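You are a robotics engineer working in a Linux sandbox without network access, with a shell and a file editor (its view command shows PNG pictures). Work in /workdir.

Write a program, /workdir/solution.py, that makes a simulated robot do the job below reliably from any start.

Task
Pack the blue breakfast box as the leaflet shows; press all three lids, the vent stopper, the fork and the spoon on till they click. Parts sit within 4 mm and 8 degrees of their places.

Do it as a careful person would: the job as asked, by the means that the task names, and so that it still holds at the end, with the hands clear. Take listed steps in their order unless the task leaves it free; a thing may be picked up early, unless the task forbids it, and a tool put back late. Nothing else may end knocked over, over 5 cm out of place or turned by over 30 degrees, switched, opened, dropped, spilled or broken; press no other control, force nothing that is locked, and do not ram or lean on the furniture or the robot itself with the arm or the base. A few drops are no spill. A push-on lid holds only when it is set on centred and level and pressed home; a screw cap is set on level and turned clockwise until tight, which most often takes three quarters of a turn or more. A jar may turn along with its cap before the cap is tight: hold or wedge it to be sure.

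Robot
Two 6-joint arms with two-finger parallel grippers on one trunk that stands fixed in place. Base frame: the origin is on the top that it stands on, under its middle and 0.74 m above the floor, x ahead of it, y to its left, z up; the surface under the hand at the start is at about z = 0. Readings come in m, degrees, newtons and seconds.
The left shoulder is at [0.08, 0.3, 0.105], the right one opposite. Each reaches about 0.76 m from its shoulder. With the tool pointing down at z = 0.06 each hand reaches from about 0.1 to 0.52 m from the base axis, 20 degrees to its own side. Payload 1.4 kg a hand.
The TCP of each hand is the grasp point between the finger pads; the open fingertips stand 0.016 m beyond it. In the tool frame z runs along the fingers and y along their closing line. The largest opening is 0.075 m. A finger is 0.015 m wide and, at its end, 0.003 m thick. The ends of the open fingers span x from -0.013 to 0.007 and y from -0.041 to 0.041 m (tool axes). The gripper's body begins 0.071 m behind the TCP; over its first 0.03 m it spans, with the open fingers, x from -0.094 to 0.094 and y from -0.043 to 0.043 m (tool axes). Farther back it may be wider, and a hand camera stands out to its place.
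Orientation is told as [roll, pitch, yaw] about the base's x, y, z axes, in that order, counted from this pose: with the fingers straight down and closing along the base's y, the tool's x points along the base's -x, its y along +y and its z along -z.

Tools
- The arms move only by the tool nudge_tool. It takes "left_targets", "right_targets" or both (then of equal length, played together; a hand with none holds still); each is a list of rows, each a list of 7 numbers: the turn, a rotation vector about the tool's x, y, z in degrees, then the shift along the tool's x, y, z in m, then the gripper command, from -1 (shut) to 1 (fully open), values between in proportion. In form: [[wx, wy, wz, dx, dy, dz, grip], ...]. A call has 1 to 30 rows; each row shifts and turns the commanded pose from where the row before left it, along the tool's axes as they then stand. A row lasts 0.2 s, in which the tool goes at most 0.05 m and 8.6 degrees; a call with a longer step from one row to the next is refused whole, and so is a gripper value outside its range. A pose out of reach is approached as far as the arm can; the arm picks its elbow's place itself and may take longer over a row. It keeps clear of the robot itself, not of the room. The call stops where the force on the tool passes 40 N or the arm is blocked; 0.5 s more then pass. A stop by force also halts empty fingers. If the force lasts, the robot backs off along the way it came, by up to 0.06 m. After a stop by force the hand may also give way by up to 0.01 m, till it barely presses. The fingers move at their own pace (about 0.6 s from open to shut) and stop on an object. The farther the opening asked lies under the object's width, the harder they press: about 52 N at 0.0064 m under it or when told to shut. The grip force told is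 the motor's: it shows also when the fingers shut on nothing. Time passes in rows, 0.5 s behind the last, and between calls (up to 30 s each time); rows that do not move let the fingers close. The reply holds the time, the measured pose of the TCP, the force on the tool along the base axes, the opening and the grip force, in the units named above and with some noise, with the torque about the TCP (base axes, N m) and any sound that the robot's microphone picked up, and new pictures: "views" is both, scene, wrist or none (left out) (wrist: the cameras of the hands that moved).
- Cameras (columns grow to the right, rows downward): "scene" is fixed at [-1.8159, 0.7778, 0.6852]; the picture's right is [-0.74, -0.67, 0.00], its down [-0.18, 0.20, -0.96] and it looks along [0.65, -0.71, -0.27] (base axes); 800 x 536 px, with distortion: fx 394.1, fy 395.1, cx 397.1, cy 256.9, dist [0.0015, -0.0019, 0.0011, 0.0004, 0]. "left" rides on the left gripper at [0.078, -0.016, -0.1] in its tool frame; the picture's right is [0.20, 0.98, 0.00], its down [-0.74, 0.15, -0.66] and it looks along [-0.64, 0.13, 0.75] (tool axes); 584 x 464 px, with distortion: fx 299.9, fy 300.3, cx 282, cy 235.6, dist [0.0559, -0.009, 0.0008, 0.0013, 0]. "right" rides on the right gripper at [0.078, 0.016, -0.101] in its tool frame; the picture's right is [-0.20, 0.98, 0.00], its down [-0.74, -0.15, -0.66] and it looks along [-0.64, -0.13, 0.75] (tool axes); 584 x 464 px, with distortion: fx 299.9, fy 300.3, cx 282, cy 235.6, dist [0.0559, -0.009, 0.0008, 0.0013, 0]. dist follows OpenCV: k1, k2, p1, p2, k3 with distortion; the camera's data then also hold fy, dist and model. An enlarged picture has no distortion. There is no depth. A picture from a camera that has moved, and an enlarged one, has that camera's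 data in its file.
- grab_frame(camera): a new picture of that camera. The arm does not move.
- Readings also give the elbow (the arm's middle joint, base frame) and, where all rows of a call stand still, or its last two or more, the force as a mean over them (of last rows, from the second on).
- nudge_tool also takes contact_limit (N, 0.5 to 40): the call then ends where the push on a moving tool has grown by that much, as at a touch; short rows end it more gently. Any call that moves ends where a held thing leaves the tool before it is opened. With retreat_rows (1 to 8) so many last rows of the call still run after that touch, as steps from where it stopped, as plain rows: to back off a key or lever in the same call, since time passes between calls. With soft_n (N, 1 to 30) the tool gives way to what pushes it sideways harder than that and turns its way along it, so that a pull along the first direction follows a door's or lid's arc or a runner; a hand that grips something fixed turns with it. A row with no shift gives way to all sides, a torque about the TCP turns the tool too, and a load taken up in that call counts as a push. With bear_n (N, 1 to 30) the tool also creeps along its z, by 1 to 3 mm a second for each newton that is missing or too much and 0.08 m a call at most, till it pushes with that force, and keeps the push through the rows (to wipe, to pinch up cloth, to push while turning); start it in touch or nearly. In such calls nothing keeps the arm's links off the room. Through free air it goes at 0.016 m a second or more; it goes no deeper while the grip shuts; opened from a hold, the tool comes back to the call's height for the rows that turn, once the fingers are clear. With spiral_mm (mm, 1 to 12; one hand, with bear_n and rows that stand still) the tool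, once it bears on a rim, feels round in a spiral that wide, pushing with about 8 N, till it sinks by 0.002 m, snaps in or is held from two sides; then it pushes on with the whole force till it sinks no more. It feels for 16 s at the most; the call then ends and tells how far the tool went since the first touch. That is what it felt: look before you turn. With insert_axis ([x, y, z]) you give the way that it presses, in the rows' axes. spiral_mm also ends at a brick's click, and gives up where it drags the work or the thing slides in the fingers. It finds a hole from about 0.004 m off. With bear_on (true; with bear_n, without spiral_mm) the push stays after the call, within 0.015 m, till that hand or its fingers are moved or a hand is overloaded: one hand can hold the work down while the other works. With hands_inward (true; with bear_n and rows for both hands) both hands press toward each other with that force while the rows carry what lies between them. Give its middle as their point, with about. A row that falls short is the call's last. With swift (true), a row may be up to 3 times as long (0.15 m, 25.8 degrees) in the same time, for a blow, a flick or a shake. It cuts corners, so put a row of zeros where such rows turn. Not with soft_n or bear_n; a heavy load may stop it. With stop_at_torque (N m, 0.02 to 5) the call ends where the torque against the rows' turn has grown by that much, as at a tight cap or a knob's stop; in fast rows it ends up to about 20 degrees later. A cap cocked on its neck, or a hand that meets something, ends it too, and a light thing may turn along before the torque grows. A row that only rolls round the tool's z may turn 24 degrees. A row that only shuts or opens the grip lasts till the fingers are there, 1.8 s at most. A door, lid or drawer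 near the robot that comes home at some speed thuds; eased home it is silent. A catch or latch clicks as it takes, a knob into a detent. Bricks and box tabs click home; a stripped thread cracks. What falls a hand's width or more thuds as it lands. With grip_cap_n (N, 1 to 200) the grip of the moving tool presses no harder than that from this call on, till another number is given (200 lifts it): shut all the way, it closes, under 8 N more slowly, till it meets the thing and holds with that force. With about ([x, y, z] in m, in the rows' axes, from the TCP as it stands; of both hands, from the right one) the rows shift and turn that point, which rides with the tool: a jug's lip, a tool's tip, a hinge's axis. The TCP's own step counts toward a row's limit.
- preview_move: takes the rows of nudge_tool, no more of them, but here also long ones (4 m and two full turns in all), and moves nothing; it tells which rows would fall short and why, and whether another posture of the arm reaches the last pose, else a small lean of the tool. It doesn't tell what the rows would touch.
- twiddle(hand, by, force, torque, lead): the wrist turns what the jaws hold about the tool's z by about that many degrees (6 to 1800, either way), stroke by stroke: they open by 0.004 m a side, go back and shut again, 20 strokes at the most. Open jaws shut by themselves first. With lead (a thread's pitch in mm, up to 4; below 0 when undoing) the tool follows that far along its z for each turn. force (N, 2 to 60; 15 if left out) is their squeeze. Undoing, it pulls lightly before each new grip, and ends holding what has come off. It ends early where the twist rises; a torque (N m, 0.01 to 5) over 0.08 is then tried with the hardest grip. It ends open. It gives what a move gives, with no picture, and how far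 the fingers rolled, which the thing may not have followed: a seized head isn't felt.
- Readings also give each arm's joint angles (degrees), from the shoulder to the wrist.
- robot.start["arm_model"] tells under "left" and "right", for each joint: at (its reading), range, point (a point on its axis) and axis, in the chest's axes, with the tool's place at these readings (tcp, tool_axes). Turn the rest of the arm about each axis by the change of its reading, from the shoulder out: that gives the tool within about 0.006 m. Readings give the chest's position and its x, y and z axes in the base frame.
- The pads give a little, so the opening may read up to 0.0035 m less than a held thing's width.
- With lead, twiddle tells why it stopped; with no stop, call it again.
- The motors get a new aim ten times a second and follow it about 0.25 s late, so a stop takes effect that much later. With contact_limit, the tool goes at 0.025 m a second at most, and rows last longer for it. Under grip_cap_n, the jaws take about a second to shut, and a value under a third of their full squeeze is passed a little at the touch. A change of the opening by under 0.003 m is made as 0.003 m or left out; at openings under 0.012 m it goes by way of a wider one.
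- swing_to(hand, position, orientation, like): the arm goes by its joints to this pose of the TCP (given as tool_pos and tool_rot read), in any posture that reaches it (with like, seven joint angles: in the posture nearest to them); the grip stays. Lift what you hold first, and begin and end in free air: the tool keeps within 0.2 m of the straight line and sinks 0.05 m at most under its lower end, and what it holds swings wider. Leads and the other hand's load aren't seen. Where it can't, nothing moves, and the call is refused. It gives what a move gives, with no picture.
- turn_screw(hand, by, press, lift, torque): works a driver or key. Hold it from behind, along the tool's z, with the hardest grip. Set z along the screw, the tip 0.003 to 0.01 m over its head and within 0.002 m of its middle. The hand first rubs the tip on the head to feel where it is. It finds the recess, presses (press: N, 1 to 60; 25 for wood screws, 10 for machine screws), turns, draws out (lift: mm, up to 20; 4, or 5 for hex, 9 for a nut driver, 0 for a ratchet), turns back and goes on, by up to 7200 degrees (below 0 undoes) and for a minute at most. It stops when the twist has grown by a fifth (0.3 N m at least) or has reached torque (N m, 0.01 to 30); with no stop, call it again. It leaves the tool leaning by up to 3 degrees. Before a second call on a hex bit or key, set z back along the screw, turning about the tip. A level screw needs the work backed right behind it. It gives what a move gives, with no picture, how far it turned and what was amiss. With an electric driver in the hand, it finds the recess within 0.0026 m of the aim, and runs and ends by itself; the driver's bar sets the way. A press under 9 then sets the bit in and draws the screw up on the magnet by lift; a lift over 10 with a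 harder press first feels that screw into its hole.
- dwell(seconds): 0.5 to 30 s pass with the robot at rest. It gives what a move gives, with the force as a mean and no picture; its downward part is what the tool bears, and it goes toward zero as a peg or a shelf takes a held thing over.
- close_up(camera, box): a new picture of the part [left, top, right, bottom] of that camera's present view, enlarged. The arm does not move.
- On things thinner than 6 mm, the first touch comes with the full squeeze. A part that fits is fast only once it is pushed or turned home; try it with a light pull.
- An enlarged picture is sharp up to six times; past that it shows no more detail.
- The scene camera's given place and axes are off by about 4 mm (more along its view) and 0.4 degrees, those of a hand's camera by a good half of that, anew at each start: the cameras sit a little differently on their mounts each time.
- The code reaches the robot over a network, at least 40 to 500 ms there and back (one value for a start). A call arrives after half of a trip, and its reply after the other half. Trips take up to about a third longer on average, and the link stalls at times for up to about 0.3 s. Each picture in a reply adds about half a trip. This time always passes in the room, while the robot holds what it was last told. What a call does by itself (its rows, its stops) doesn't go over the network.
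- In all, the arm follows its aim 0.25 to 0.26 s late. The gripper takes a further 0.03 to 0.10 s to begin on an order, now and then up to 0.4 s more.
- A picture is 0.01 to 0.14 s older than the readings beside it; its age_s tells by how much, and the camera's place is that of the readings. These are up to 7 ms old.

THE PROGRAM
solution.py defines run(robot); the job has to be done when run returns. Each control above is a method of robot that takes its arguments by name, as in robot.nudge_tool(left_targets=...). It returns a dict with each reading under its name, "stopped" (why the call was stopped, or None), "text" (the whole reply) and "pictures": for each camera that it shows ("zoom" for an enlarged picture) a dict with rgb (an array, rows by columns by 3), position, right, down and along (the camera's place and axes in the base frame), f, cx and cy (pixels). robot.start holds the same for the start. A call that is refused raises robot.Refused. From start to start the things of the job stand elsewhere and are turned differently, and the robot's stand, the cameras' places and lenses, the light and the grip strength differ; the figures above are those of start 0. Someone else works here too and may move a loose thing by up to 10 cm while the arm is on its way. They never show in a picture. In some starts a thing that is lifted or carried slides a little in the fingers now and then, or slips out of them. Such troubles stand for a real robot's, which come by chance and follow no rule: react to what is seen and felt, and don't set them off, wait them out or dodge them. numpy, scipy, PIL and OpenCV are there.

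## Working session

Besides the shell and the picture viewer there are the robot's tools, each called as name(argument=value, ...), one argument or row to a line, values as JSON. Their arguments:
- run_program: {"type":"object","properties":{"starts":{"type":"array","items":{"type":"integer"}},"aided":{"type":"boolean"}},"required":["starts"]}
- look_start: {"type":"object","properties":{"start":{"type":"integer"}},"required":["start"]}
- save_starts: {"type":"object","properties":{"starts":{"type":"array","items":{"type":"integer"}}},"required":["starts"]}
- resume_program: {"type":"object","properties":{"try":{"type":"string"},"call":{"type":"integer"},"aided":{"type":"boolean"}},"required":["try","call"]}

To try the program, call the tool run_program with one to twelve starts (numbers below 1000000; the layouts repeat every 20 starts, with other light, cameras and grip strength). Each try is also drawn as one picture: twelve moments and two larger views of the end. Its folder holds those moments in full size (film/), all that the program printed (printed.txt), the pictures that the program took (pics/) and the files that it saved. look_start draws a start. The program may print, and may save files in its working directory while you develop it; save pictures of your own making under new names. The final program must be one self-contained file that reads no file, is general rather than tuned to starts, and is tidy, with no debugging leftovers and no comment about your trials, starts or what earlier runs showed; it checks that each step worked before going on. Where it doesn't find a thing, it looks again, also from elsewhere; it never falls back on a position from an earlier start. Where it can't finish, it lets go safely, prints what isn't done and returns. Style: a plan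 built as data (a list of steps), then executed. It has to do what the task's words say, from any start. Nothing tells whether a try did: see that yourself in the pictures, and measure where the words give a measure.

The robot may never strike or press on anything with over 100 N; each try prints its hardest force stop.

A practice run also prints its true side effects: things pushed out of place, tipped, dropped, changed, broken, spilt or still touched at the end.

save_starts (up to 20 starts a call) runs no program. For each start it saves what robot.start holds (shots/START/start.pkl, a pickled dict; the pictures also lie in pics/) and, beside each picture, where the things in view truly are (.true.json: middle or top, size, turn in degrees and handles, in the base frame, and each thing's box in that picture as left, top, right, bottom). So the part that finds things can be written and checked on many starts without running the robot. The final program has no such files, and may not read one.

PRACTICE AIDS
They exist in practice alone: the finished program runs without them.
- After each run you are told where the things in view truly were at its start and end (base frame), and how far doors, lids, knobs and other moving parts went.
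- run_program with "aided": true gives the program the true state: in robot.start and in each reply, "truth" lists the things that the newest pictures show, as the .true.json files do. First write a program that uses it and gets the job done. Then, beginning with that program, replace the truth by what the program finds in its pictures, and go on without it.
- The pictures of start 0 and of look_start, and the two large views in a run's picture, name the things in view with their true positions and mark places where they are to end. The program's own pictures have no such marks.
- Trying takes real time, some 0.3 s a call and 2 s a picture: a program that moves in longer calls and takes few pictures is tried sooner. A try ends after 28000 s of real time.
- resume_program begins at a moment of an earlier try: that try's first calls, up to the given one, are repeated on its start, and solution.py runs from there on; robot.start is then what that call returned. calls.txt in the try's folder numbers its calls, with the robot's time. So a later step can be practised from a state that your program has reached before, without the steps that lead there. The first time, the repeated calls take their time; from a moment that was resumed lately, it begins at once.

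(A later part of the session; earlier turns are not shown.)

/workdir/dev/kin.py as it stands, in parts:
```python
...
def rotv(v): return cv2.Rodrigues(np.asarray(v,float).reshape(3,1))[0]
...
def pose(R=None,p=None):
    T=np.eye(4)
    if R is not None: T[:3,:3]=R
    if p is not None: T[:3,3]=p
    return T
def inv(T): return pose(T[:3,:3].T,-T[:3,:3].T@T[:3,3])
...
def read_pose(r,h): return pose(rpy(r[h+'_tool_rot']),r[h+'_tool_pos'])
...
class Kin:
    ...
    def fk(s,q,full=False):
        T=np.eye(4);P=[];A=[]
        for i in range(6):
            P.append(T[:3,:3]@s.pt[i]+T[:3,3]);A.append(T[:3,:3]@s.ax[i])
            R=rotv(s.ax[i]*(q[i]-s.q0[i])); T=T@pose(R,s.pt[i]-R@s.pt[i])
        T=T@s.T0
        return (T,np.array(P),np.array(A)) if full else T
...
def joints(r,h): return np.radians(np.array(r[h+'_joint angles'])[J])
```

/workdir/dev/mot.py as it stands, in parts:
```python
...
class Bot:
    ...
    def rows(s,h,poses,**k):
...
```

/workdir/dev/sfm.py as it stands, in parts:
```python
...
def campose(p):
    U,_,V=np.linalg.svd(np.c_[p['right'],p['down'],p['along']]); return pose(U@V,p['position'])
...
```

View /workdir/v/a.png

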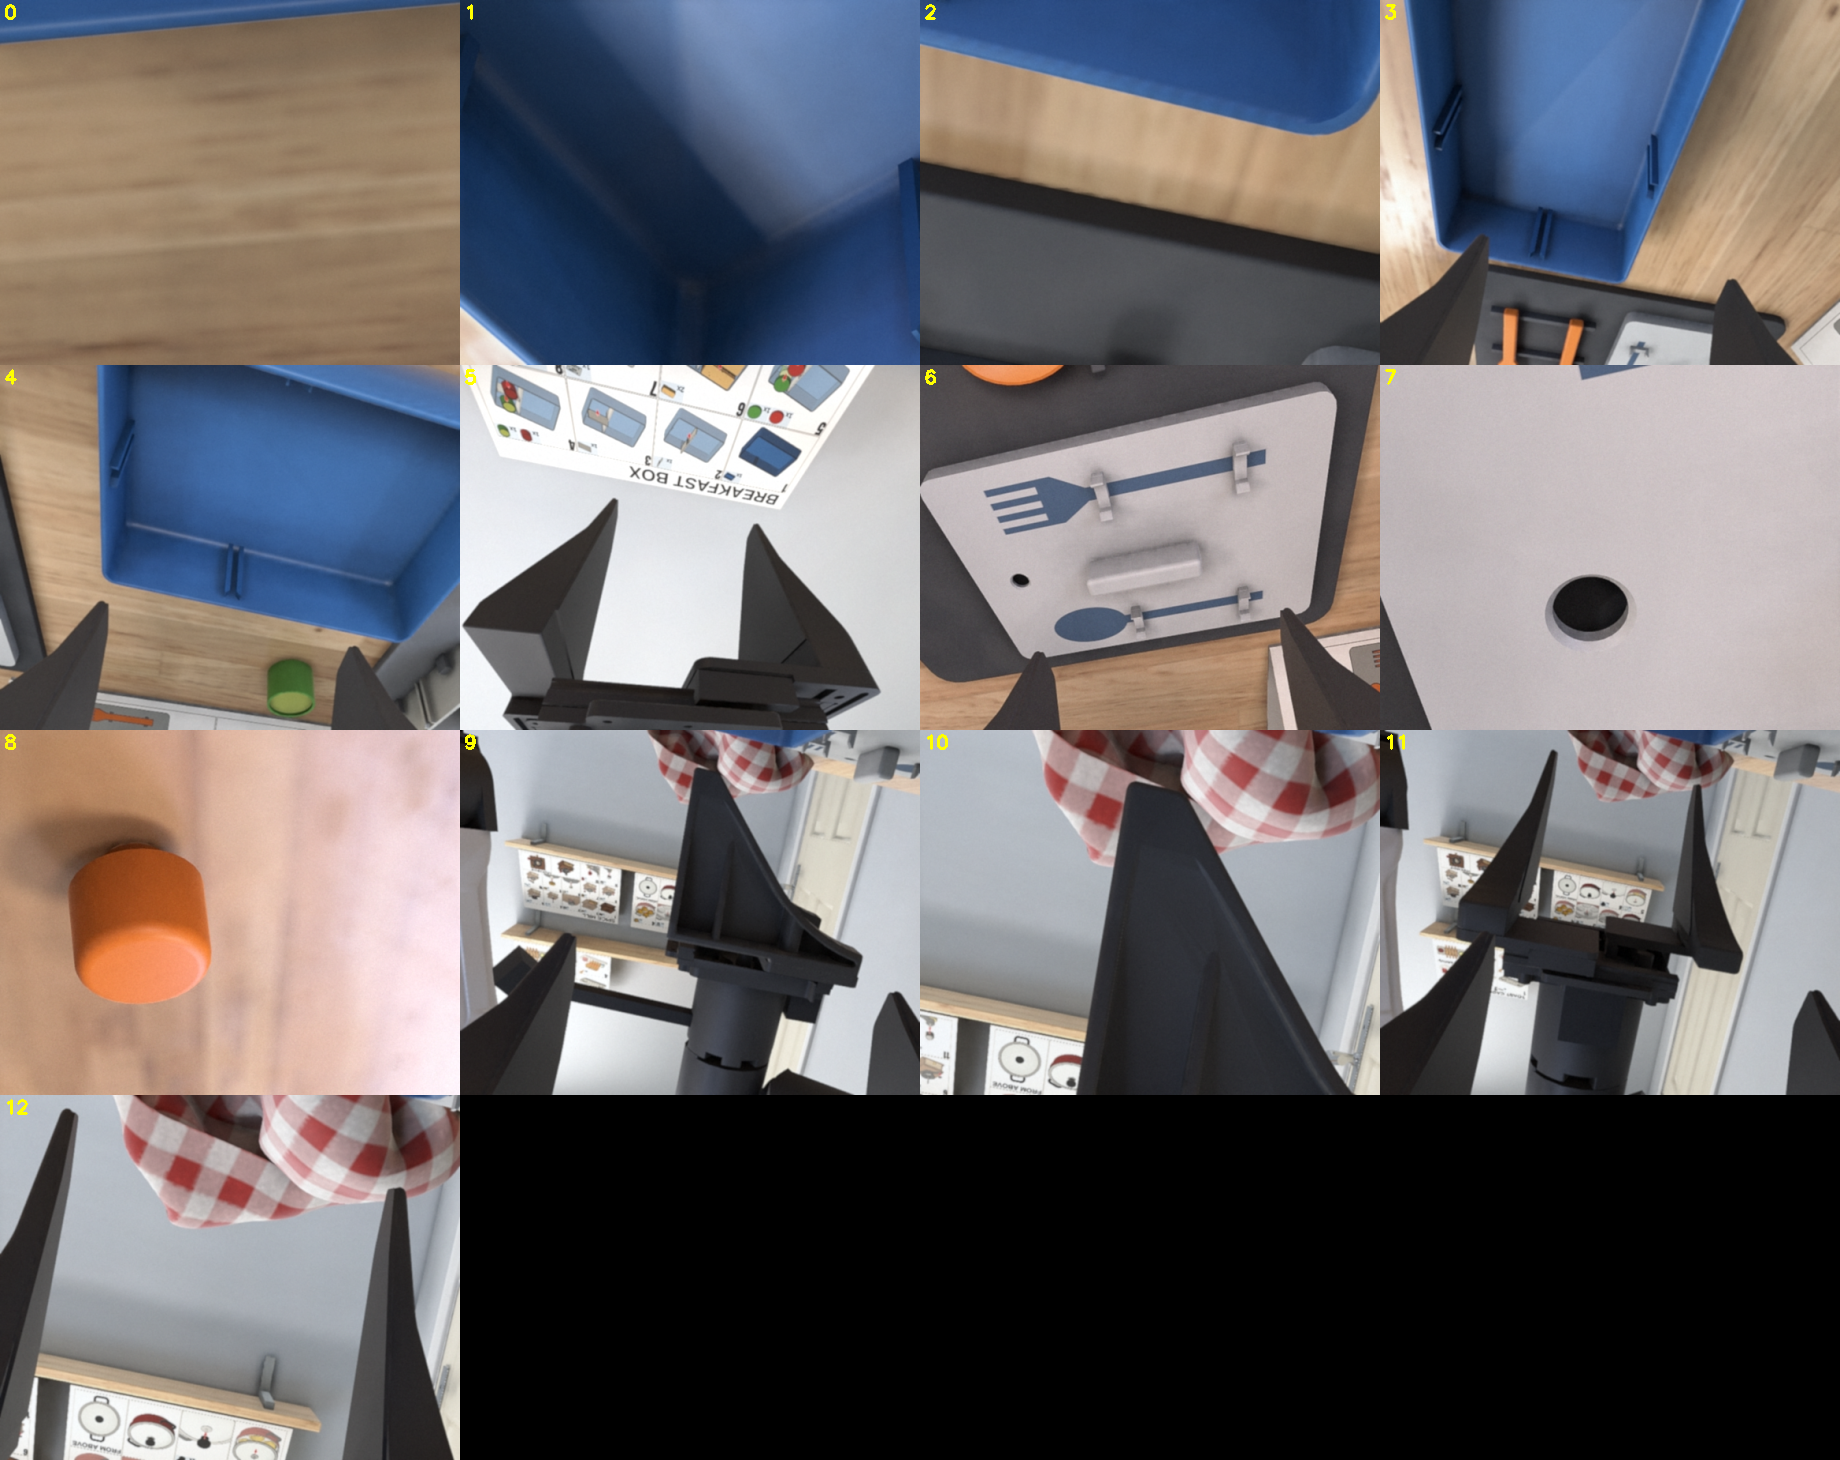

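```bash
cd /workdir/dev && cat > rect.py <<'E'
from sfm import *
OFF={'left':np.radians([0.86,0.62,-1.11,-3.38,1.25,-3.33]),'right':np.radians([-1.74,0.58,-0.35,-2.32,-1.86,-1.87])}
MNT={'left':pose(rotv(np.radians([-0.09,-0.13,-0.09])),[0.00027,0.00043,0.00426]),'right':pose(rotv(np.radians([-0.38,0.06,0])),[-0.00126,-0.0002,-0.00285])}
def truetool(D,l,h):
    k=Kin(D['start'],h); q=joints(l['read'],h); return k.fk(q+OFF[h])@inv(k.fk(q))@read_pose(l['read'],h)
def truecam(D,l):
    h=l['h']; return truetool(D,l,h)@inv(read_pose(l['read'],h))@campose(l['pic'])@MNT[h]
def rectify(p,CO,o,a,b,ra,rb,s,grid=10):
    "plane o + a*u + b*v (mm) in a frame whose pose in the camera is CO; s px per mm"
    us,vs=np.meshgrid(np.arange(ra[0],ra[1],1/s),np.arange(rb[0],rb[1],1/s))
    X=(np.array(o)+us[...,None]*np.array(a)+vs[...,None]*np.array(b))/1000
    P=X@CO[:3,:3].T+CO[:3,3]
    im=cv2.remap(p['rgb'],(P[...,0]/P[...,2]*p['f']+p['cx']).astype(np.float32),(P[...,1]/P[...,2]*p['f']+p['cy']).astype(np.float32),cv2.INTER_CUBIC)
    ov=im.copy()
    for u in range(int(np.ceil(ra[0]/grid))*grid,ra[1],grid):
        x=int(round((u-ra[0])*s)); cv2.line(ov,(x,0),(x,im.shape[0]),(255,255,0),1); cv2.putText(im,str(u),(x+1,10),0,0.35,(255,0,255),1)
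    for v in range(int(np.ceil(rb[0]/grid))*grid,rb[1],grid):
        y=int(round((v-rb[0])*s)); cv2.line(ov,(0,y),(im.shape[1],y),(255,255,0),1); cv2.putText(im,str(v),(1,y-1),0,0.35,(255,0,255),1)
    return cv2.addWeighted(im,0.7,ov,0.3,0)
def hcat(ims):
    H=max(i.shape[0] for i in ims); return np.hstack([np.pad(i,((0,H-i.shape[0]),(0,4),(0,0))) for i in ims])
def vcat(ims):
    W=max(i.shape[1] for i in ims); return np.vstack([np.pad(i,((0,4),(0,W-i.shape[1]),(0,0))) for i in ims])
def save(im,n='a'): cv2.imwrite(f'/workdir/v/{n}.png',im[:,:,::-1])
E
python3 - <<'E'
from rect import *
D=pickle.load(open('../runs/007_start7/log.pkl','rb'));L=D['log']
o=[]
def gam(im): return (255*(im/255.)**0.6).astype(np.uint8)
for i,org,a,ra,rb,s in ((9,[0,42,0],[1,0,0],(-90,110),(-125,25),4),(11,[0,0,0],[0,1,0],(-90,90),(-125,25),4),(10,[0,40,0],[1,0,0],(-45,30),(-45,25),8),(12,[0,0,0],[0,1,0],(-55,55),(-45,25),8)):
    l=L[i]; CO=inv(truecam(D,l))@truetool(D,l,'right'); print(inv(CO)[:3,3])
    p=dict(l['pic']);p['rgb']=gam(p['rgb'])
    o.append(rectify(p,CO,org,a,[0,0,1],ra,rb,s))
save(vcat([hcat(o[:2]),hcat(o[2:])]))
E
```

```text
[ 0.    0.34 -0.  ]
[-0.34  0.01 -0.01]
[ 0.    0.34 -0.  ]
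[-0.34  0.01 -0.01]
```

View /workdir/v/a.png

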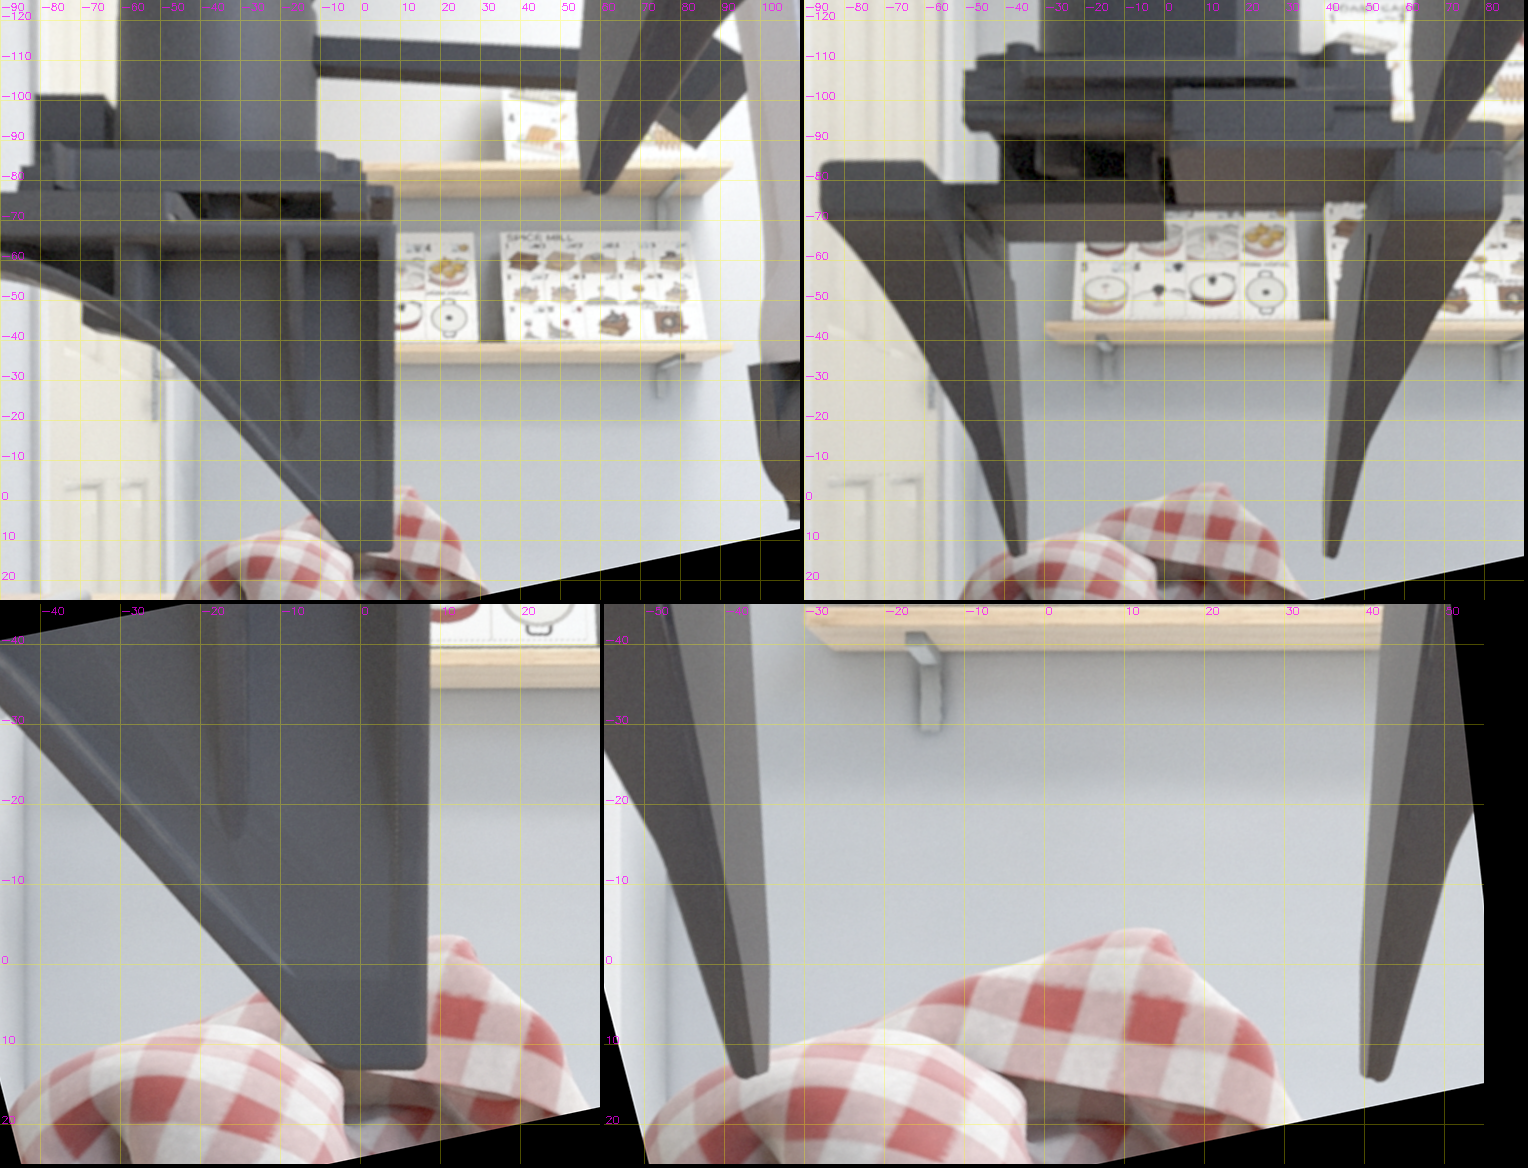

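```bash
cd /workdir/dev && python3 - <<'E'
from rect import *
r=lambda i:cv2.imread(f'../runs/007_start7/leaf{i}.png')[:,:,::-1]
save(vcat([hcat([r(0),r(1)]),hcat([r(2),r(3)])]))
E
```

```text
(no output)
```

View /workdir/v/a.png

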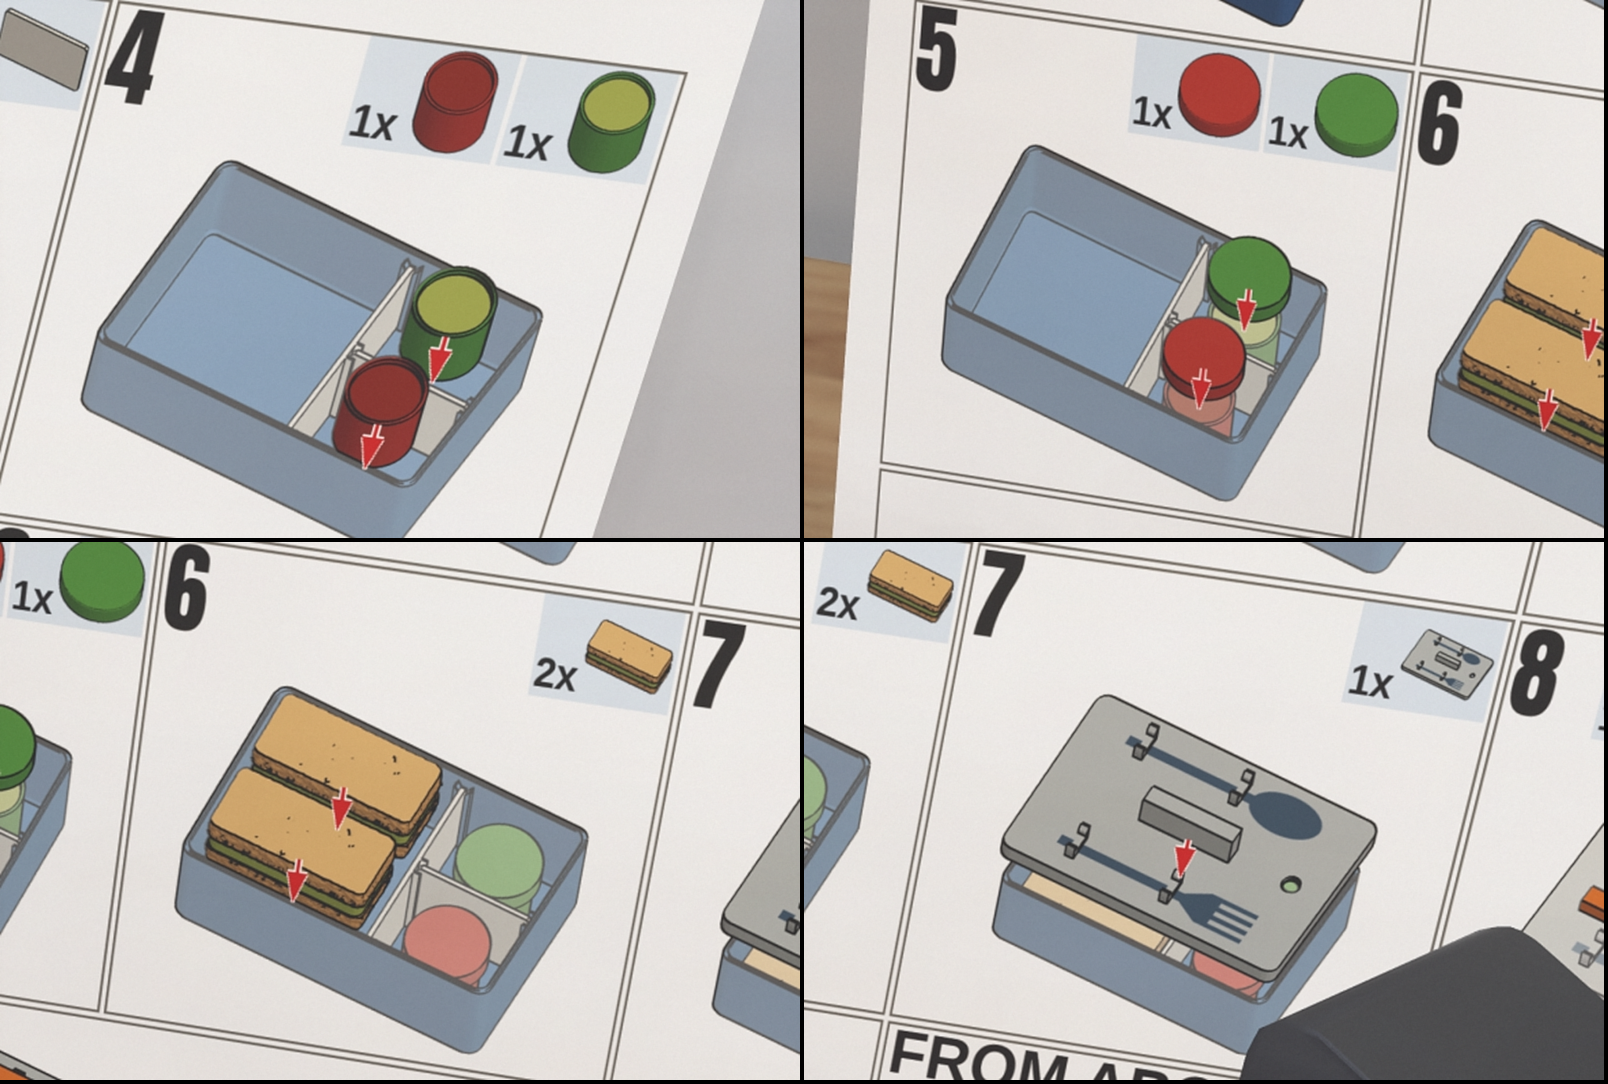

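```bash
cd /workdir/dev && cat > leaf.py <<'E'
from rect import *
im=cv2.imread('../runs/007_start7/leaf2.png')[:,:,::-1].copy()
oy=542
# points on edges: (pixel, 3D point on the line, direction)
def P(x,X): 
    M=np.r_[x[:11],1].reshape(3,4); h=np.c_[X,np.ones(len(X))]@M.T; return h[:,:2]/h[:,2:]
pts=np.array([[-96,62,56],[96,62,56],[96,-62,56],[-96,-62,56],[-96,-62,0],[96,-62,0],[96,62,0]],float)
uv=np.array([[281,684],[591,832],[483,998],[181,848],[174,910],[472,1057],[582,897]],float)-[0,oy]
A=np.linalg.lstsq(np.c_[pts,np.ones(7)],uv,rcond=None)[0].T
x=np.r_[A.ravel(),0,0,0]
x=least_squares(lambda x:np.r_[(P(x,pts)-uv).ravel(),x[8:]*1e3],x,x_scale='jac').x
g=cv2.GaussianBlur(im.max(2).astype(np.float32),(0,0),0.7)
def seg(a,b,n=25): return np.linspace(a,b,n),np.tile(np.subtract(b,a),(n,1))
def circ(c,r,a0,a1):
    t=np.radians(np.linspace(a0,a1,40)); return np.c_[c[0]+r*np.cos(t),c[1]+r*np.sin(t),c[2]+0*t],np.c_[-np.sin(t),np.cos(t),0*t]
def model(y):
    S=[seg([-85,60.8,56],[85,60.8,56]),seg([94.8,50,56],[94.8,-50,56]),seg([85,-60.8,56],[-85,-60.8,56]),seg([-94.8,-50,56],[-94.8,50,56]),seg([-85,-62,0],[85,-62,0]),seg([96,-50,0],[96,50,0])]
    sx,sy,sy0,sz,px,py,py0,pz,dx=y
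    for s in(-1,1):
        c=sy0+s*sy
        S+=[seg([sx-40,c+22,sz],[sx+40,c+22,sz]),seg([sx-40,c-22,sz],[sx+40,c-22,sz]),seg([sx-49,c-14,sz],[sx-49,c+14,sz],10),seg([sx+49,c-14,sz],[sx+49,c+14,sz],10)]
        S+=[circ([px,py0+s*py,pz],24,0,360) if s>0 else circ([px,py0+s*py,pz],24,-20,200)]
    S+=[seg([dx,-50,49],[dx,50,49])]
    return np.vstack([s[0] for s in S]),np.vstack([s[1] for s in S])
y=np.array([-37,27,0,58,58,30,0,41,21.])
for rng_ in (9,6,4,3,3):
    X,Dn=model(y); u=P(x,X); t=P(x,X+Dn/np.linalg.norm(Dn,axis=1)[:,None])-u; n=np.c_[-t[:,1],t[:,0]]/np.linalg.norm(t,axis=1)[:,None]
    o=np.arange(-rng_,rng_+.01,.25); Q=(u[:,None]+o[None,:,None]*n[:,None]).astype(np.float32)
    prof=cv2.remap(g,Q[...,0],Q[...,1],cv2.INTER_LINEAR); tgt=u+o[prof.argmin(1)][:,None]*n
    r=least_squares(lambda z:np.r_[((P(z[:11],model(z[11:])[0])-tgt)*n).sum(1),z[13]*10,z[17]*10],np.r_[x,y],x_scale='jac',loss='cauchy'); x,y=r.x[:11],r.x[11:]
    print(y,np.median(np.abs(r.fun)))
big=cv2.resize(im,None,fx=2.4,fy=2.4,interpolation=cv2.INTER_CUBIC)
for p in (P(x,model(y)[0])+.5)*2.4-.5: cv2.circle(big,tuple(np.round(p).astype(int)),1,(255,0,255),-1)
save(big[320:1260,400:1450])
E
python3 leaf.py
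```

```text
[-37.    27.     0.    58.    58.    30.     0.    41.    19.56] 1.999999855989039
[-36.37  27.15   0.    58.17  57.85  30.63   0.    40.29  18.98] 0.3206934171884596
[-36.39  27.13   0.    58.01  57.92  30.61   0.    40.31  19.03] 0.260096277494238
[-36.35  27.1   -0.    57.96  57.9   30.62  -0.    40.17  19.06] 0.2694224283294751
[-36.26  27.1   -0.    57.95  57.94  30.62  -0.    40.18  19.1 ] 0.27109195714795725
```

View /workdir/v/a.png

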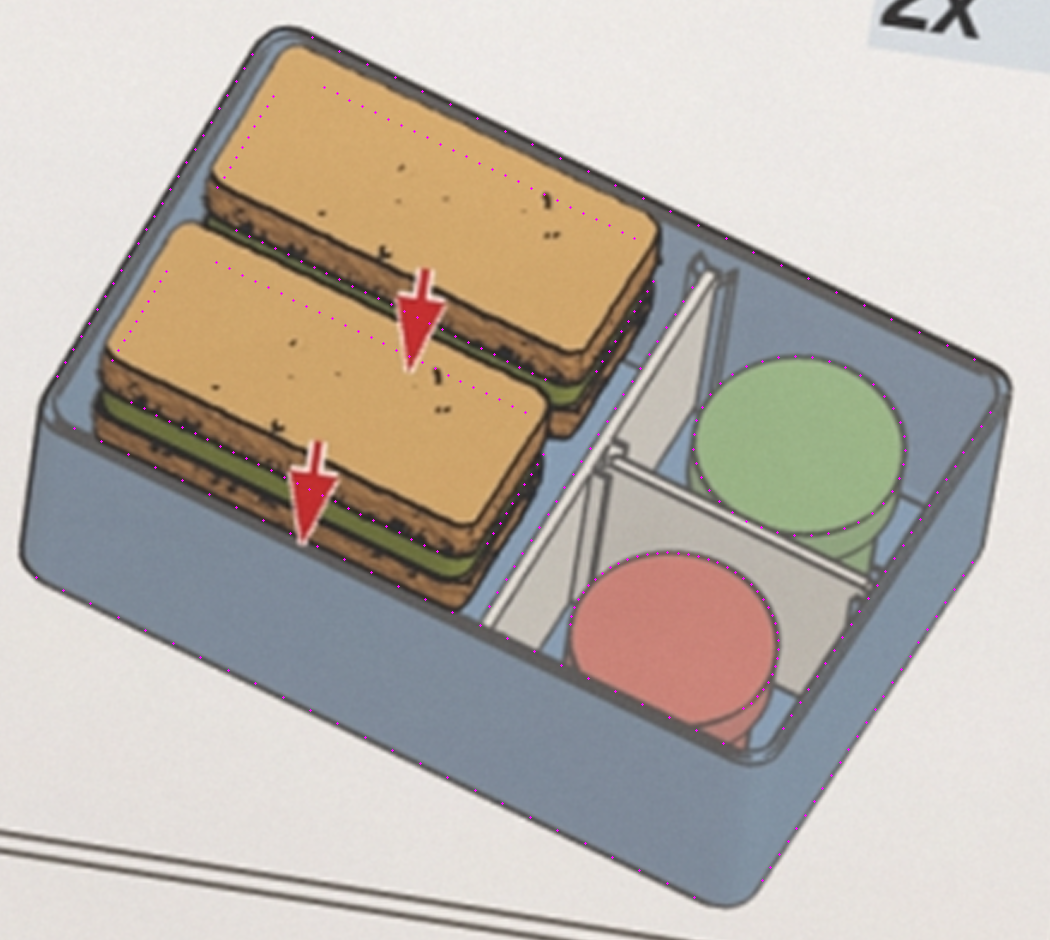

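```bash
cd /workdir/dev && sed -i 's/y=np.array(\[-37,27,0,58,/y=np.array([-37,27,0,67,/' leaf.py && python3 leaf.py
```

```text
[-34.53  27.     0.    67.    58.    30.     0.    41.    19.68] 1.9999999277347356
[-34.53  24.01  -0.    67.    58.    30.     0.    41.    19.68] 1.250000060844697
[-34.16  22.95   0.    64.36  57.96  30.62   0.    40.94  19.03] 0.2935902675893502
[-34.39  22.95  -0.    64.36  57.95  30.57  -0.    40.21  19.1 ] 0.2746340380850387
[-34.24  22.95  -0.    64.42  57.99  30.55  -0.    40.43  19.15] 0.2656294044445538
```

View /workdir/v/a.png

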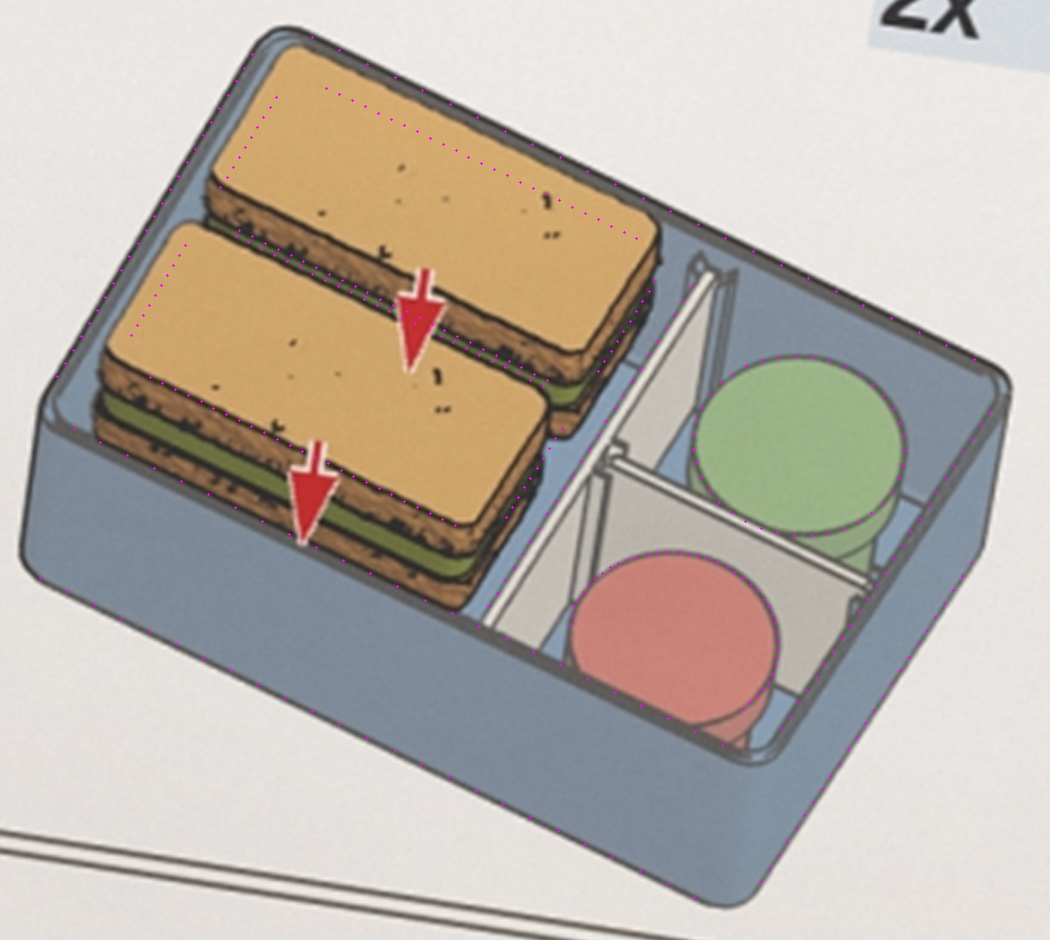

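```bash
cd /workdir/dev && cat >> leaf.py <<'E'
def back(px,z):
    u=(np.array(px,float)+[400,320]+.5)/2.4-.5
    return least_squares(lambda p:P(x,np.array([[*p,z]]))[0]-u,[0,0]).x
for z in (64,66,68,70):
    print(z,'sep',[np.round(back(a,z)-back(b,z),1) for a,b in(((549,201),(438,376)),((402,167),(293,342)),((322,213),(215,387)))])
    print(' far: near edge',back((300,222),z)[1],back((500,317),z)[1],'far edge',back((400,90),z)[1],back((600,183),z)[1],'ends',back((245,115),z)[0],back((615,297),z)[0])
    print(' near: near edge',back((200,400),z)[1],back((400,497),z)[1],'far edge',back((300,267),z)[1],back((500,368),z)[1],'ends',back((140,285),z)[0],back((510,470),z)[0])
E
python3 leaf.py | tail -12 | sed -E 's/([0-9]\.[0-9])[0-9]+/\1/g'
```

```text
64 sep [array([ 0.3, 54.6]), array([ 0.2, 54.5]), array([ 0. , 54.4])]
 far: near edge 10.2 10.7 far edge 53.0 54.0 ends -87.2 8.7
 near: near edge -44.3 -44.2 far edge -0.5 -1.4 ends -87.5 9.6
66 sep [array([ 0.3, 54.6]), array([ 0.2, 54.5]), array([ 0. , 54.4])]
 far: near edge 8.8 9.4 far edge 51.7 52.7 ends -86.8 9.2
 near: near edge -45.7 -45.6 far edge -1.8 -2.7 ends -87.1 10.0
68 sep [array([ 0.3, 54.6]), array([ 0.2, 54.6]), array([ 0. , 54.5])]
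 far: near edge 7.5 8.0 far edge 50.4 51.4 ends -86.4 9.6
 near: near edge -47.1 -47.0 far edge -3.2 -4.1 ends -86.7 10.5
70 sep [array([ 0.3, 54.6]), array([ 0.2, 54.6]), array([ 0. , 54.5])]
 far: near edge 6.1 6.7 far edge 49.1 50.0 ends -86.0 10.1
 near: near edge -48.5 -48.4 far edge -4.6 -5.4 ends -86.3 11.0
```

```bash
mkdir -p /workdir/src && cd /workdir/src && cat > a_geom.py <<'E'
"""Pack the breakfast box as its leaflet shows.

Each arm first looks over the table and calibrates itself on the grain of the
wood. Parts are found by colour and measured by fitting their outlines. PLAN,
at the end of the file, lists the steps; each is checked by sight and repeated
if its part is not in place. Lengths are in m and angles in rad, except in the
shape tables, which are in mm.
"""
from dataclasses import dataclass, field

import cv2
import numpy as np
from scipy.optimize import least_squares
from scipy.spatial import ConvexHull
from scipy.spatial.transform import Rotation

MM = 0.001
DEG = np.pi / 180
UP = np.array([0.0, 0.0, 1.0])


class Setback(Exception):
    """An attempt went wrong; the step may be tried again."""


# ------------------------------------------------------------------ geometry

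def pose(rotation=None, position=None):
    T = np.eye(4)
    if rotation is not None:
        T[:3, :3] = rotation
    if position is not None:
        T[:3, 3] = position
    return T


def turn(vector):
    """The pose that turns by this rotation vector."""
    return pose(cv2.Rodrigues(np.array(vector, float))[0])


def shift(x=0.0, y=0.0, z=0.0):
    return pose(position=[x, y, z])


def spin(axis, angle):
    """Turns about axis 0, 1 or 2; angle may be an array."""
    angle = np.asarray(angle, float)
    T = np.zeros(angle.shape + (4, 4))
    i, j = (axis + 1) % 3, (axis + 2) % 3
    T[..., axis, axis] = T[..., 3, 3] = 1
    T[..., i, i] = T[..., j, j] = np.cos(angle)
    T[..., j, i] = np.sin(angle)
    T[..., i, j] = -T[..., j, i]
    return T


def inverse(T):
    return np.linalg.inv(T)


def apply(T, points):
    return points @ np.swapaxes(T[..., :3, :3], -1, -2) + T[..., None, :3, 3]


def rotvec(T):
    return Rotation.from_matrix(T[..., :3, :3]).as_rotvec()


def twist(T):
    """A pose as six numbers: rotation vector and shift."""
    return np.r_[rotvec(T), T[:3, 3]]


def untwist(x):
    return shift(*x[3:]) @ turn(x[:3])


def norm(v):
    return np.linalg.norm(v, axis=-1)


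def unit(v):
    return v / np.maximum(norm(v), 1e-12)[..., None]


def yaw_of(T):
    return np.arctan2(T[1, 0], T[0, 0])


def lean_of(T):
    return np.arccos(np.clip(T[2, 2], -1, 1))


def wrap(angle, period=2 * np.pi):
    return (angle + period / 2) % period - period / 2


def ramp(value, low, high):
    """0 at low, 1 at high, in proportion between."""
    return np.clip((value - low) / (high - low), 0, 1)


DOWN = spin(1, np.pi)
E
cat > b_chain.py <<'E'


# ---------------------------------------------------------------- kinematics

class Chain:
    """An arm's joints: swing, shoulder, elbow, wrist pitch, side tilt and roll."""

    def __init__(self, start, hand):
        model = start['arm_model'][hand]
        real = [0, 1, 3, 4, 5, 6]
        at = np.radians(model['at'])[real]
        point = np.array(model['point'])[real] + start['chest position']
        axis = unit(np.array(model['axis'])[real])
        tool = pose(np.array(model['tool_axes']).T, np.add(model['tcp'], start['chest position']))
        side = np.sign(axis[0, 2])
        ends = (np.radians(model['range'])[real] - np.array([[0, 0, 0, 0, np.pi / 2, 0]]).T)
        self.limits = np.sort(ends * np.array([[side, 1, 1, 1, side, side]]).T, axis=1)
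        self.base = np.r_[point[0, :2], point[1, 2]]
        self.offset = norm(point[1] - self.base)
        self.upper, self.fore = norm(point[2] - point[1]), norm(point[3] - point[2])
        elbow = np.arctan2(np.cross(point[2] - point[1], point[3] - point[2]) @ axis[2],
                           (point[2] - point[1]) @ (point[3] - point[2]))
        self.crank = at[2] - elbow
        wrist = point[4] + axis[4] * ((point[5] - point[4]) @ axis[4])
        self.neck = norm(wrist - point[3])
        self.hand = shift(*(tool[:3, 3] - wrist) @ tool[:3, :3])

    def frames(self, q):
        """The frames at the shoulder, elbow, forearm's end, wrist and tool."""
        q = np.moveaxis(np.asarray(q, float), -1, 0)
        shoulder = shift(*self.base) @ spin(2, q[0]) @ shift(x=self.offset) @ spin(1, q[1])
        elbow = shoulder @ shift(z=self.upper) @ spin(1, q[2] - self.crank)
        end = elbow @ shift(z=self.fore) @ spin(1, q[3] + self.crank)
        wrist = end @ shift(z=self.neck) @ spin(0, q[4]) @ spin(2, q[5])
        return shoulder, elbow, end, wrist, wrist @ self.hand

    def forward(self, q):
        return self.frames(q)[-1]

    def solve(self, T):
        """The joint angles for tool poses; the elbow's is nan where out of reach."""
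        wrist = T @ inverse(self.hand)
        p = wrist[..., :3, 3] - self.base
        swing = np.arctan2(p[..., 1], p[..., 0])
        local = spin(2, -swing) @ wrist
        tilt = -np.arcsin(np.clip(local[..., 1, 2], -1, 1))
        pitch = np.arctan2(local[..., 0, 2], local[..., 2, 2]) % (2 * np.pi)
        roll = np.arctan2(local[..., 1, 0], local[..., 1, 1])
        out = np.hypot(p[..., 0], p[..., 1]) - self.offset - self.neck * np.sin(pitch)
        high = p[..., 2] - self.neck * np.cos(pitch)
        cos = (out ** 2 + high ** 2 - self.upper ** 2 - self.fore ** 2) / (2 * self.upper * self.fore)
        bend = np.arccos(np.where(np.abs(cos) < 1, cos, np.nan))
        shoulder = np.arctan2(out, high) - np.arctan2(self.fore * np.sin(bend), self.upper + self.fore * cos)
        elbow = bend + self.crank
        return np.stack([swing, shoulder, elbow, pitch - shoulder - elbow, tilt, roll], axis=-1)
E
cd /workdir/dev && cat > build.py <<'E'
import glob
def source(): return ''.join(open(f).read() for f in sorted(glob.glob('/workdir/src/*.py')))
def load():
    import types,sys
    m=types.ModuleType('sol'); sys.modules['sol']=m; open('/tmp/sol.py','w').write(source()); exec(compile(source(),'/tmp/sol.py','exec'),m.__dict__); return m
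E
cat > surv.py <<'E'
import build,pickle,kin; S=build.load(); from sol import *
np.set_printoptions(precision=3,suppress=True,linewidth=200)
st=pickle.load(open('../shots/0/start.pkl','rb'))
for h in('left','right'):
    c=Chain(st,h);T=kin.read_pose(st,h);q=c.solve(T);print(q/DEG,st[h+'_joint angles'],twist(inverse(T)@c.forward(q)),c.base,c.offset,c.upper,c.fore,c.crank/DEG,c.neck,c.hand[:3,3])
c=Chain(st,'left');p=st['pictures']['left'];M=inverse(kin.read_pose(st,'left'))@pose(np.c_[p['right'],p['down'],p['along']],p['position'])
mask=np.ones((464,584),np.uint8);cv2.fillPoly(mask,[np.array([[195,155],[160,380],[340,360],[355,185],[540,410],[540,464],[0,464],[0,290]])],0)
cv2.rectangle(mask,(0,0),(583,463),0,30)
xs,ys=np.meshgrid(np.arange(0.0,0.56,0.02),np.arange(-0.1,0.64,0.02));X=np.c_[xs.ravel(),ys.ravel(),0.02+0*xs.ravel()]
r=norm(X[:,:2]-c.base[:2]);X=X[(r>0.1)&((X[:,0]>0.1)|(np.abs(X[:,1]-0.3)>0.15))&(norm(X[:,:2])>0.1)&((X[:,0]<0.48)|(X[:,1]>0.15))&(r<0.55)&((X[:,0]>0.08)|(X[:,1]>0.05))]
rng=np.random.default_rng(1)
Q=np.c_[rng.uniform(-110,110,60000),rng.uniform(-50,40,60000),rng.uniform(50,135,60000),rng.uniform(50,80,60000),rng.uniform(-40,40,60000),rng.uniform(-100,100,60000)].round()*DEG
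T=c.forward(Q);C=T@M;P=T[:,:3,3]
ok=(P[:,2]>0.15)&(P[:,0]<0.4)&(P[:,0]>0.12)&(P[:,1]>0.08)&(P[:,1]<0.62)&(norm(P[:,:2]-c.base[:2])>0.17)&(C[:,2,3]>0.22)&(C[:,2,2]<-0.6)&(norm(C[:,:2,3]-c.base[:2])>0.12)&(norm(C[:,:2,3])>0.15)
Q,C,P=Q[ok],C[ok],P[ok]
Y=apply(inverse(C),X);u=(Y[...,0]/Y[...,2]*305+282);v=Y[...,1]/Y[...,2]*305+235
vis=(Y[...,2]>0.05)&(u>0)&(u<583)&(v>0)&(v<463);vis&=mask[np.clip(v,0,463).astype(int),np.clip(u,0,583).astype(int)]>0
d=X-C[:,None,:3,3];el=-d[...,2]/norm(d)
W=vis*ramp(norm(d),0.6,0.4)*ramp(el,0.4,0.6)
def score(I):
    s=W[I].sum(0);return (np.minimum(s,0.8)*2+np.minimum(s,2.2)).mean()+0.25*Q[I,5].std()+0.3*Q[I,4].std()+0.5*Q[I,1].std()
n=8;I=list(rng.integers(0,len(Q),n))
for it in range(5):
    for k in range(n):
        cand=rng.integers(0,len(Q),2500);sc=[score(I[:k]+[j]+I[k+1:]) for j in cand]
        if max(sc)>score(I): I[k]=cand[np.argmax(sc)]
I.sort(key=lambda i:Q[i,0]);s=W[I].sum(0);print(score(I),(s>0.7).mean(),(s>1.5).mean(),X[s<0.5][:,:2].tolist())
for i in I:print((Q[i]/DEG).round().astype(int).tolist(),P[i],C[i,2,3])
E
python3 surv.py | cut -c1-600
```

```text
[-0.179 24.881 72.945 82.073  0.199 -0.379] [0.2, 24.9, 0.0, 73.1, 82.0, 89.8, 0.4] [-0.  0. -0.  0.  0. -0.] [0.06  0.3   0.105] 0.020000249998437525 0.264021078703955 0.2523138918093889 13.733555139839202 0.07398301688050005 [ 0.044 -0.     0.166]
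[ 0.175 24.836 72.883 81.78  -0.198  0.275] [0.2, 24.9, 0.0, 72.8, 81.8, 89.8, 0.3] [-0. -0. -0. -0.  0. -0.] [ 0.06  -0.3    0.105] 0.020000249998437525 0.26401443142373865 0.25229718587411953 13.755105091669417 0.07403029473638065 [0.044 0.    0.166]
4.410573350016278 0.9976303317535545 0.9123222748815166 [[0.56, 0.44000000000000017]]
[-86, -48, 129, 73, -40, 91] [0.209 0.177 0.224] 0.33208479033511934
[-30, -24, 127, 75, -36, 87] [0.273 0.331 0.167] 0.2930937808670451
[-25, -45, 127, 69, 36, -98] [0.15  0.111 0.228] 0.35153460406931697
[-14, 6, 80, 79, 39, -93] [0.352 0.084 0.275] 0.4036061783203251
[7, -33, 125, 79, -36, 90] [0.194 0.451 0.197] 0.32084790819720665
[8, 16, 83, 79, -33, 97] [0.395 0.476 0.19 ] 0.3180644228508227
[22, -6, 87, 80, 36, -85] [0.37  0.282 0.291] 0.41565303557838157
[108, -47, 128, 66, 36, -100] [0.135 0.499 0.233] 0.3546690057006471
```

```bash
cd /workdir && cat > dev/rec.py <<'E'
"""Records the robot's replies so that a try can be replayed offline."""
import pickle,glob,cv2,numpy as np
def strip(r):
    r=dict(r); r['pictures']={c:{k:v for k,v in p.items() if k!='rgb'} for c,p in r.get('pictures',{}).items()}; return r
class Rec:
    def __init__(s,robot):
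        s._r=robot; s.Refused=robot.Refused; s.start=robot.start; s.f=open('calls.pkl','wb'); pickle.dump(strip(robot.start),s.f); s.n=0; s.npic=0
    def __getattr__(s,name):
        def call(**k):
            s.n+=1
            try: r=getattr(s._r,name)(**k)
            except s.Refused as e:
                pickle.dump((name,k,str(e)),s.f); s.f.flush(); raise
            if r.get('pictures'): s.npic+=1
            pickle.dump((name,k,strip(r)),s.f); s.f.flush(); return r
        return call
def load(run):
    out=[]
    with open(run+'/calls.pkl','rb') as f:
        try:
            while True: out.append(pickle.load(f))
        except (EOFError,pickle.UnpicklingError): pass
    files=sorted(glob.glob(run+'/pics/*_zoom.png'),key=lambda f:int(f.split('/')[-1].split('_')[0])); i=0
    for name,k,r in out[1:]:
        if isinstance(r,dict) and 'zoom' in r['pictures']:
            r['pictures']['zoom']['file']=files[i] if i<len(files) else None; i+=1
    return out[0],out[1:]
def withrgb(r):
    r=dict(r); r['pictures']={c:dict(p,rgb=cv2.imread(p['file'])[:,:,::-1].copy()) for c,p in r['pictures'].items()}; return r
class End(BaseException): pass
class Replay:
    class Refused(Exception): pass
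    def __init__(s,run,stop=None):
        s.start,s.calls=load(run); s.n=0; s.npic=0; s.stop=stop
    def __getattr__(s,name):
        def call(**k):
            if s.n>=len(s.calls) or (s.stop and s.n>=s.stop): raise End()
            nm,kk,r=s.calls[s.n]; s.n+=1
            if nm!=name: raise End(f'call {s.n}: {name} but recorded {nm}')
            if isinstance(r,str): raise s.Refused(r)
            if r.get('pictures'): s.npic+=1
            return withrgb(r)
        return call
E
cat > solution.py <<'E'
import sys; sys.path.insert(0,'/workdir/dev')
from mot import *
import build,rec; S=build.load()
SURVEY=[(8,16,83,79,-33,97),(7,-33,125,79,-36,90),(-30,-24,127,75,-36,87),(-86,-48,129,73,-40,91),(-25,-45,127,69,36,-98),(-14,6,80,79,39,-93),(22,-6,87,80,36,-85),(108,-47,128,66,36,-100)]
def run(robot):
    robot=rec.Rec(robot); b=Bot(robot)
    for h,s in(('left',1),('right',-1)):
        c=S.Chain(robot.start,h); q0=c.solve(b.T(h))
        for q in SURVEY:
            q=np.radians(q)*[s,1,1,1,s,s]; n=int(np.abs(q-q0).max()/0.1)+1
            P=c.forward(np.linspace(q0,q,n+1)[1:]); b.rows(h,list(P)); q0=q
            e=np.linalg.norm(b.T(h)[:3,3]-P[-1][:3,3])
            if e>0.004: print(h,np.degrees(q),e,b.last['text'][:300])
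            robot.close_up(camera=h,box=[0,0,584,464])
E
cd dev; python3 - <<'E'
import build,pickle; S=build.load(); from sol import *
np.set_printoptions(precision=3,suppress=True)
st=pickle.load(open('../shots/0/start.pkl','rb')); c=Chain(st,'left')
SURVEY=[(0,25,76,79,0,0),(8,16,83,79,-33,97),(7,-33,125,79,-36,90),(-30,-24,127,75,-36,87),(-86,-48,129,73,-40,91),(-25,-45,127,69,36,-98),(-14,6,80,79,39,-93),(22,-6,87,80,36,-85),(108,-47,128,66,36,-100)]
G=np.array([[0,.04,.016],[0,-.04,.016],[-.094,.07,-.07],[-.094,-.07,-.07],[.095,0,-.1]])
for a,b in zip(SURVEY,SURVEY[1:]):
    X=apply(c.forward(np.radians(np.linspace(a,b,30))),G); print(X[...,2].min(),(X[...,0]-.5*X[...,2]).max(),X[...,1].min())
E
df -h /workdir | tail -1
```

```text
0.10010732121359399 0.40777687086325276 0.23002515761861525
0.175621808986856 0.3716830887098589 0.32611209950908565
0.1512415632728977 0.23512413165670248 0.19486894886033784
0.1512415632728977 0.23512413165670248 0.10315779617211471
0.12756862173522837 0.13530150384427747 0.08668621063849727
0.1949165183844698 0.30098329064884316 0.06544836122754857
0.25383867658361026 0.3011613645512984 0.06589628065250255
0.19469524878228517 0.26637590432994995 0.24584860651060791
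/dev/vda        252G  1.6G   80G   2% /
```

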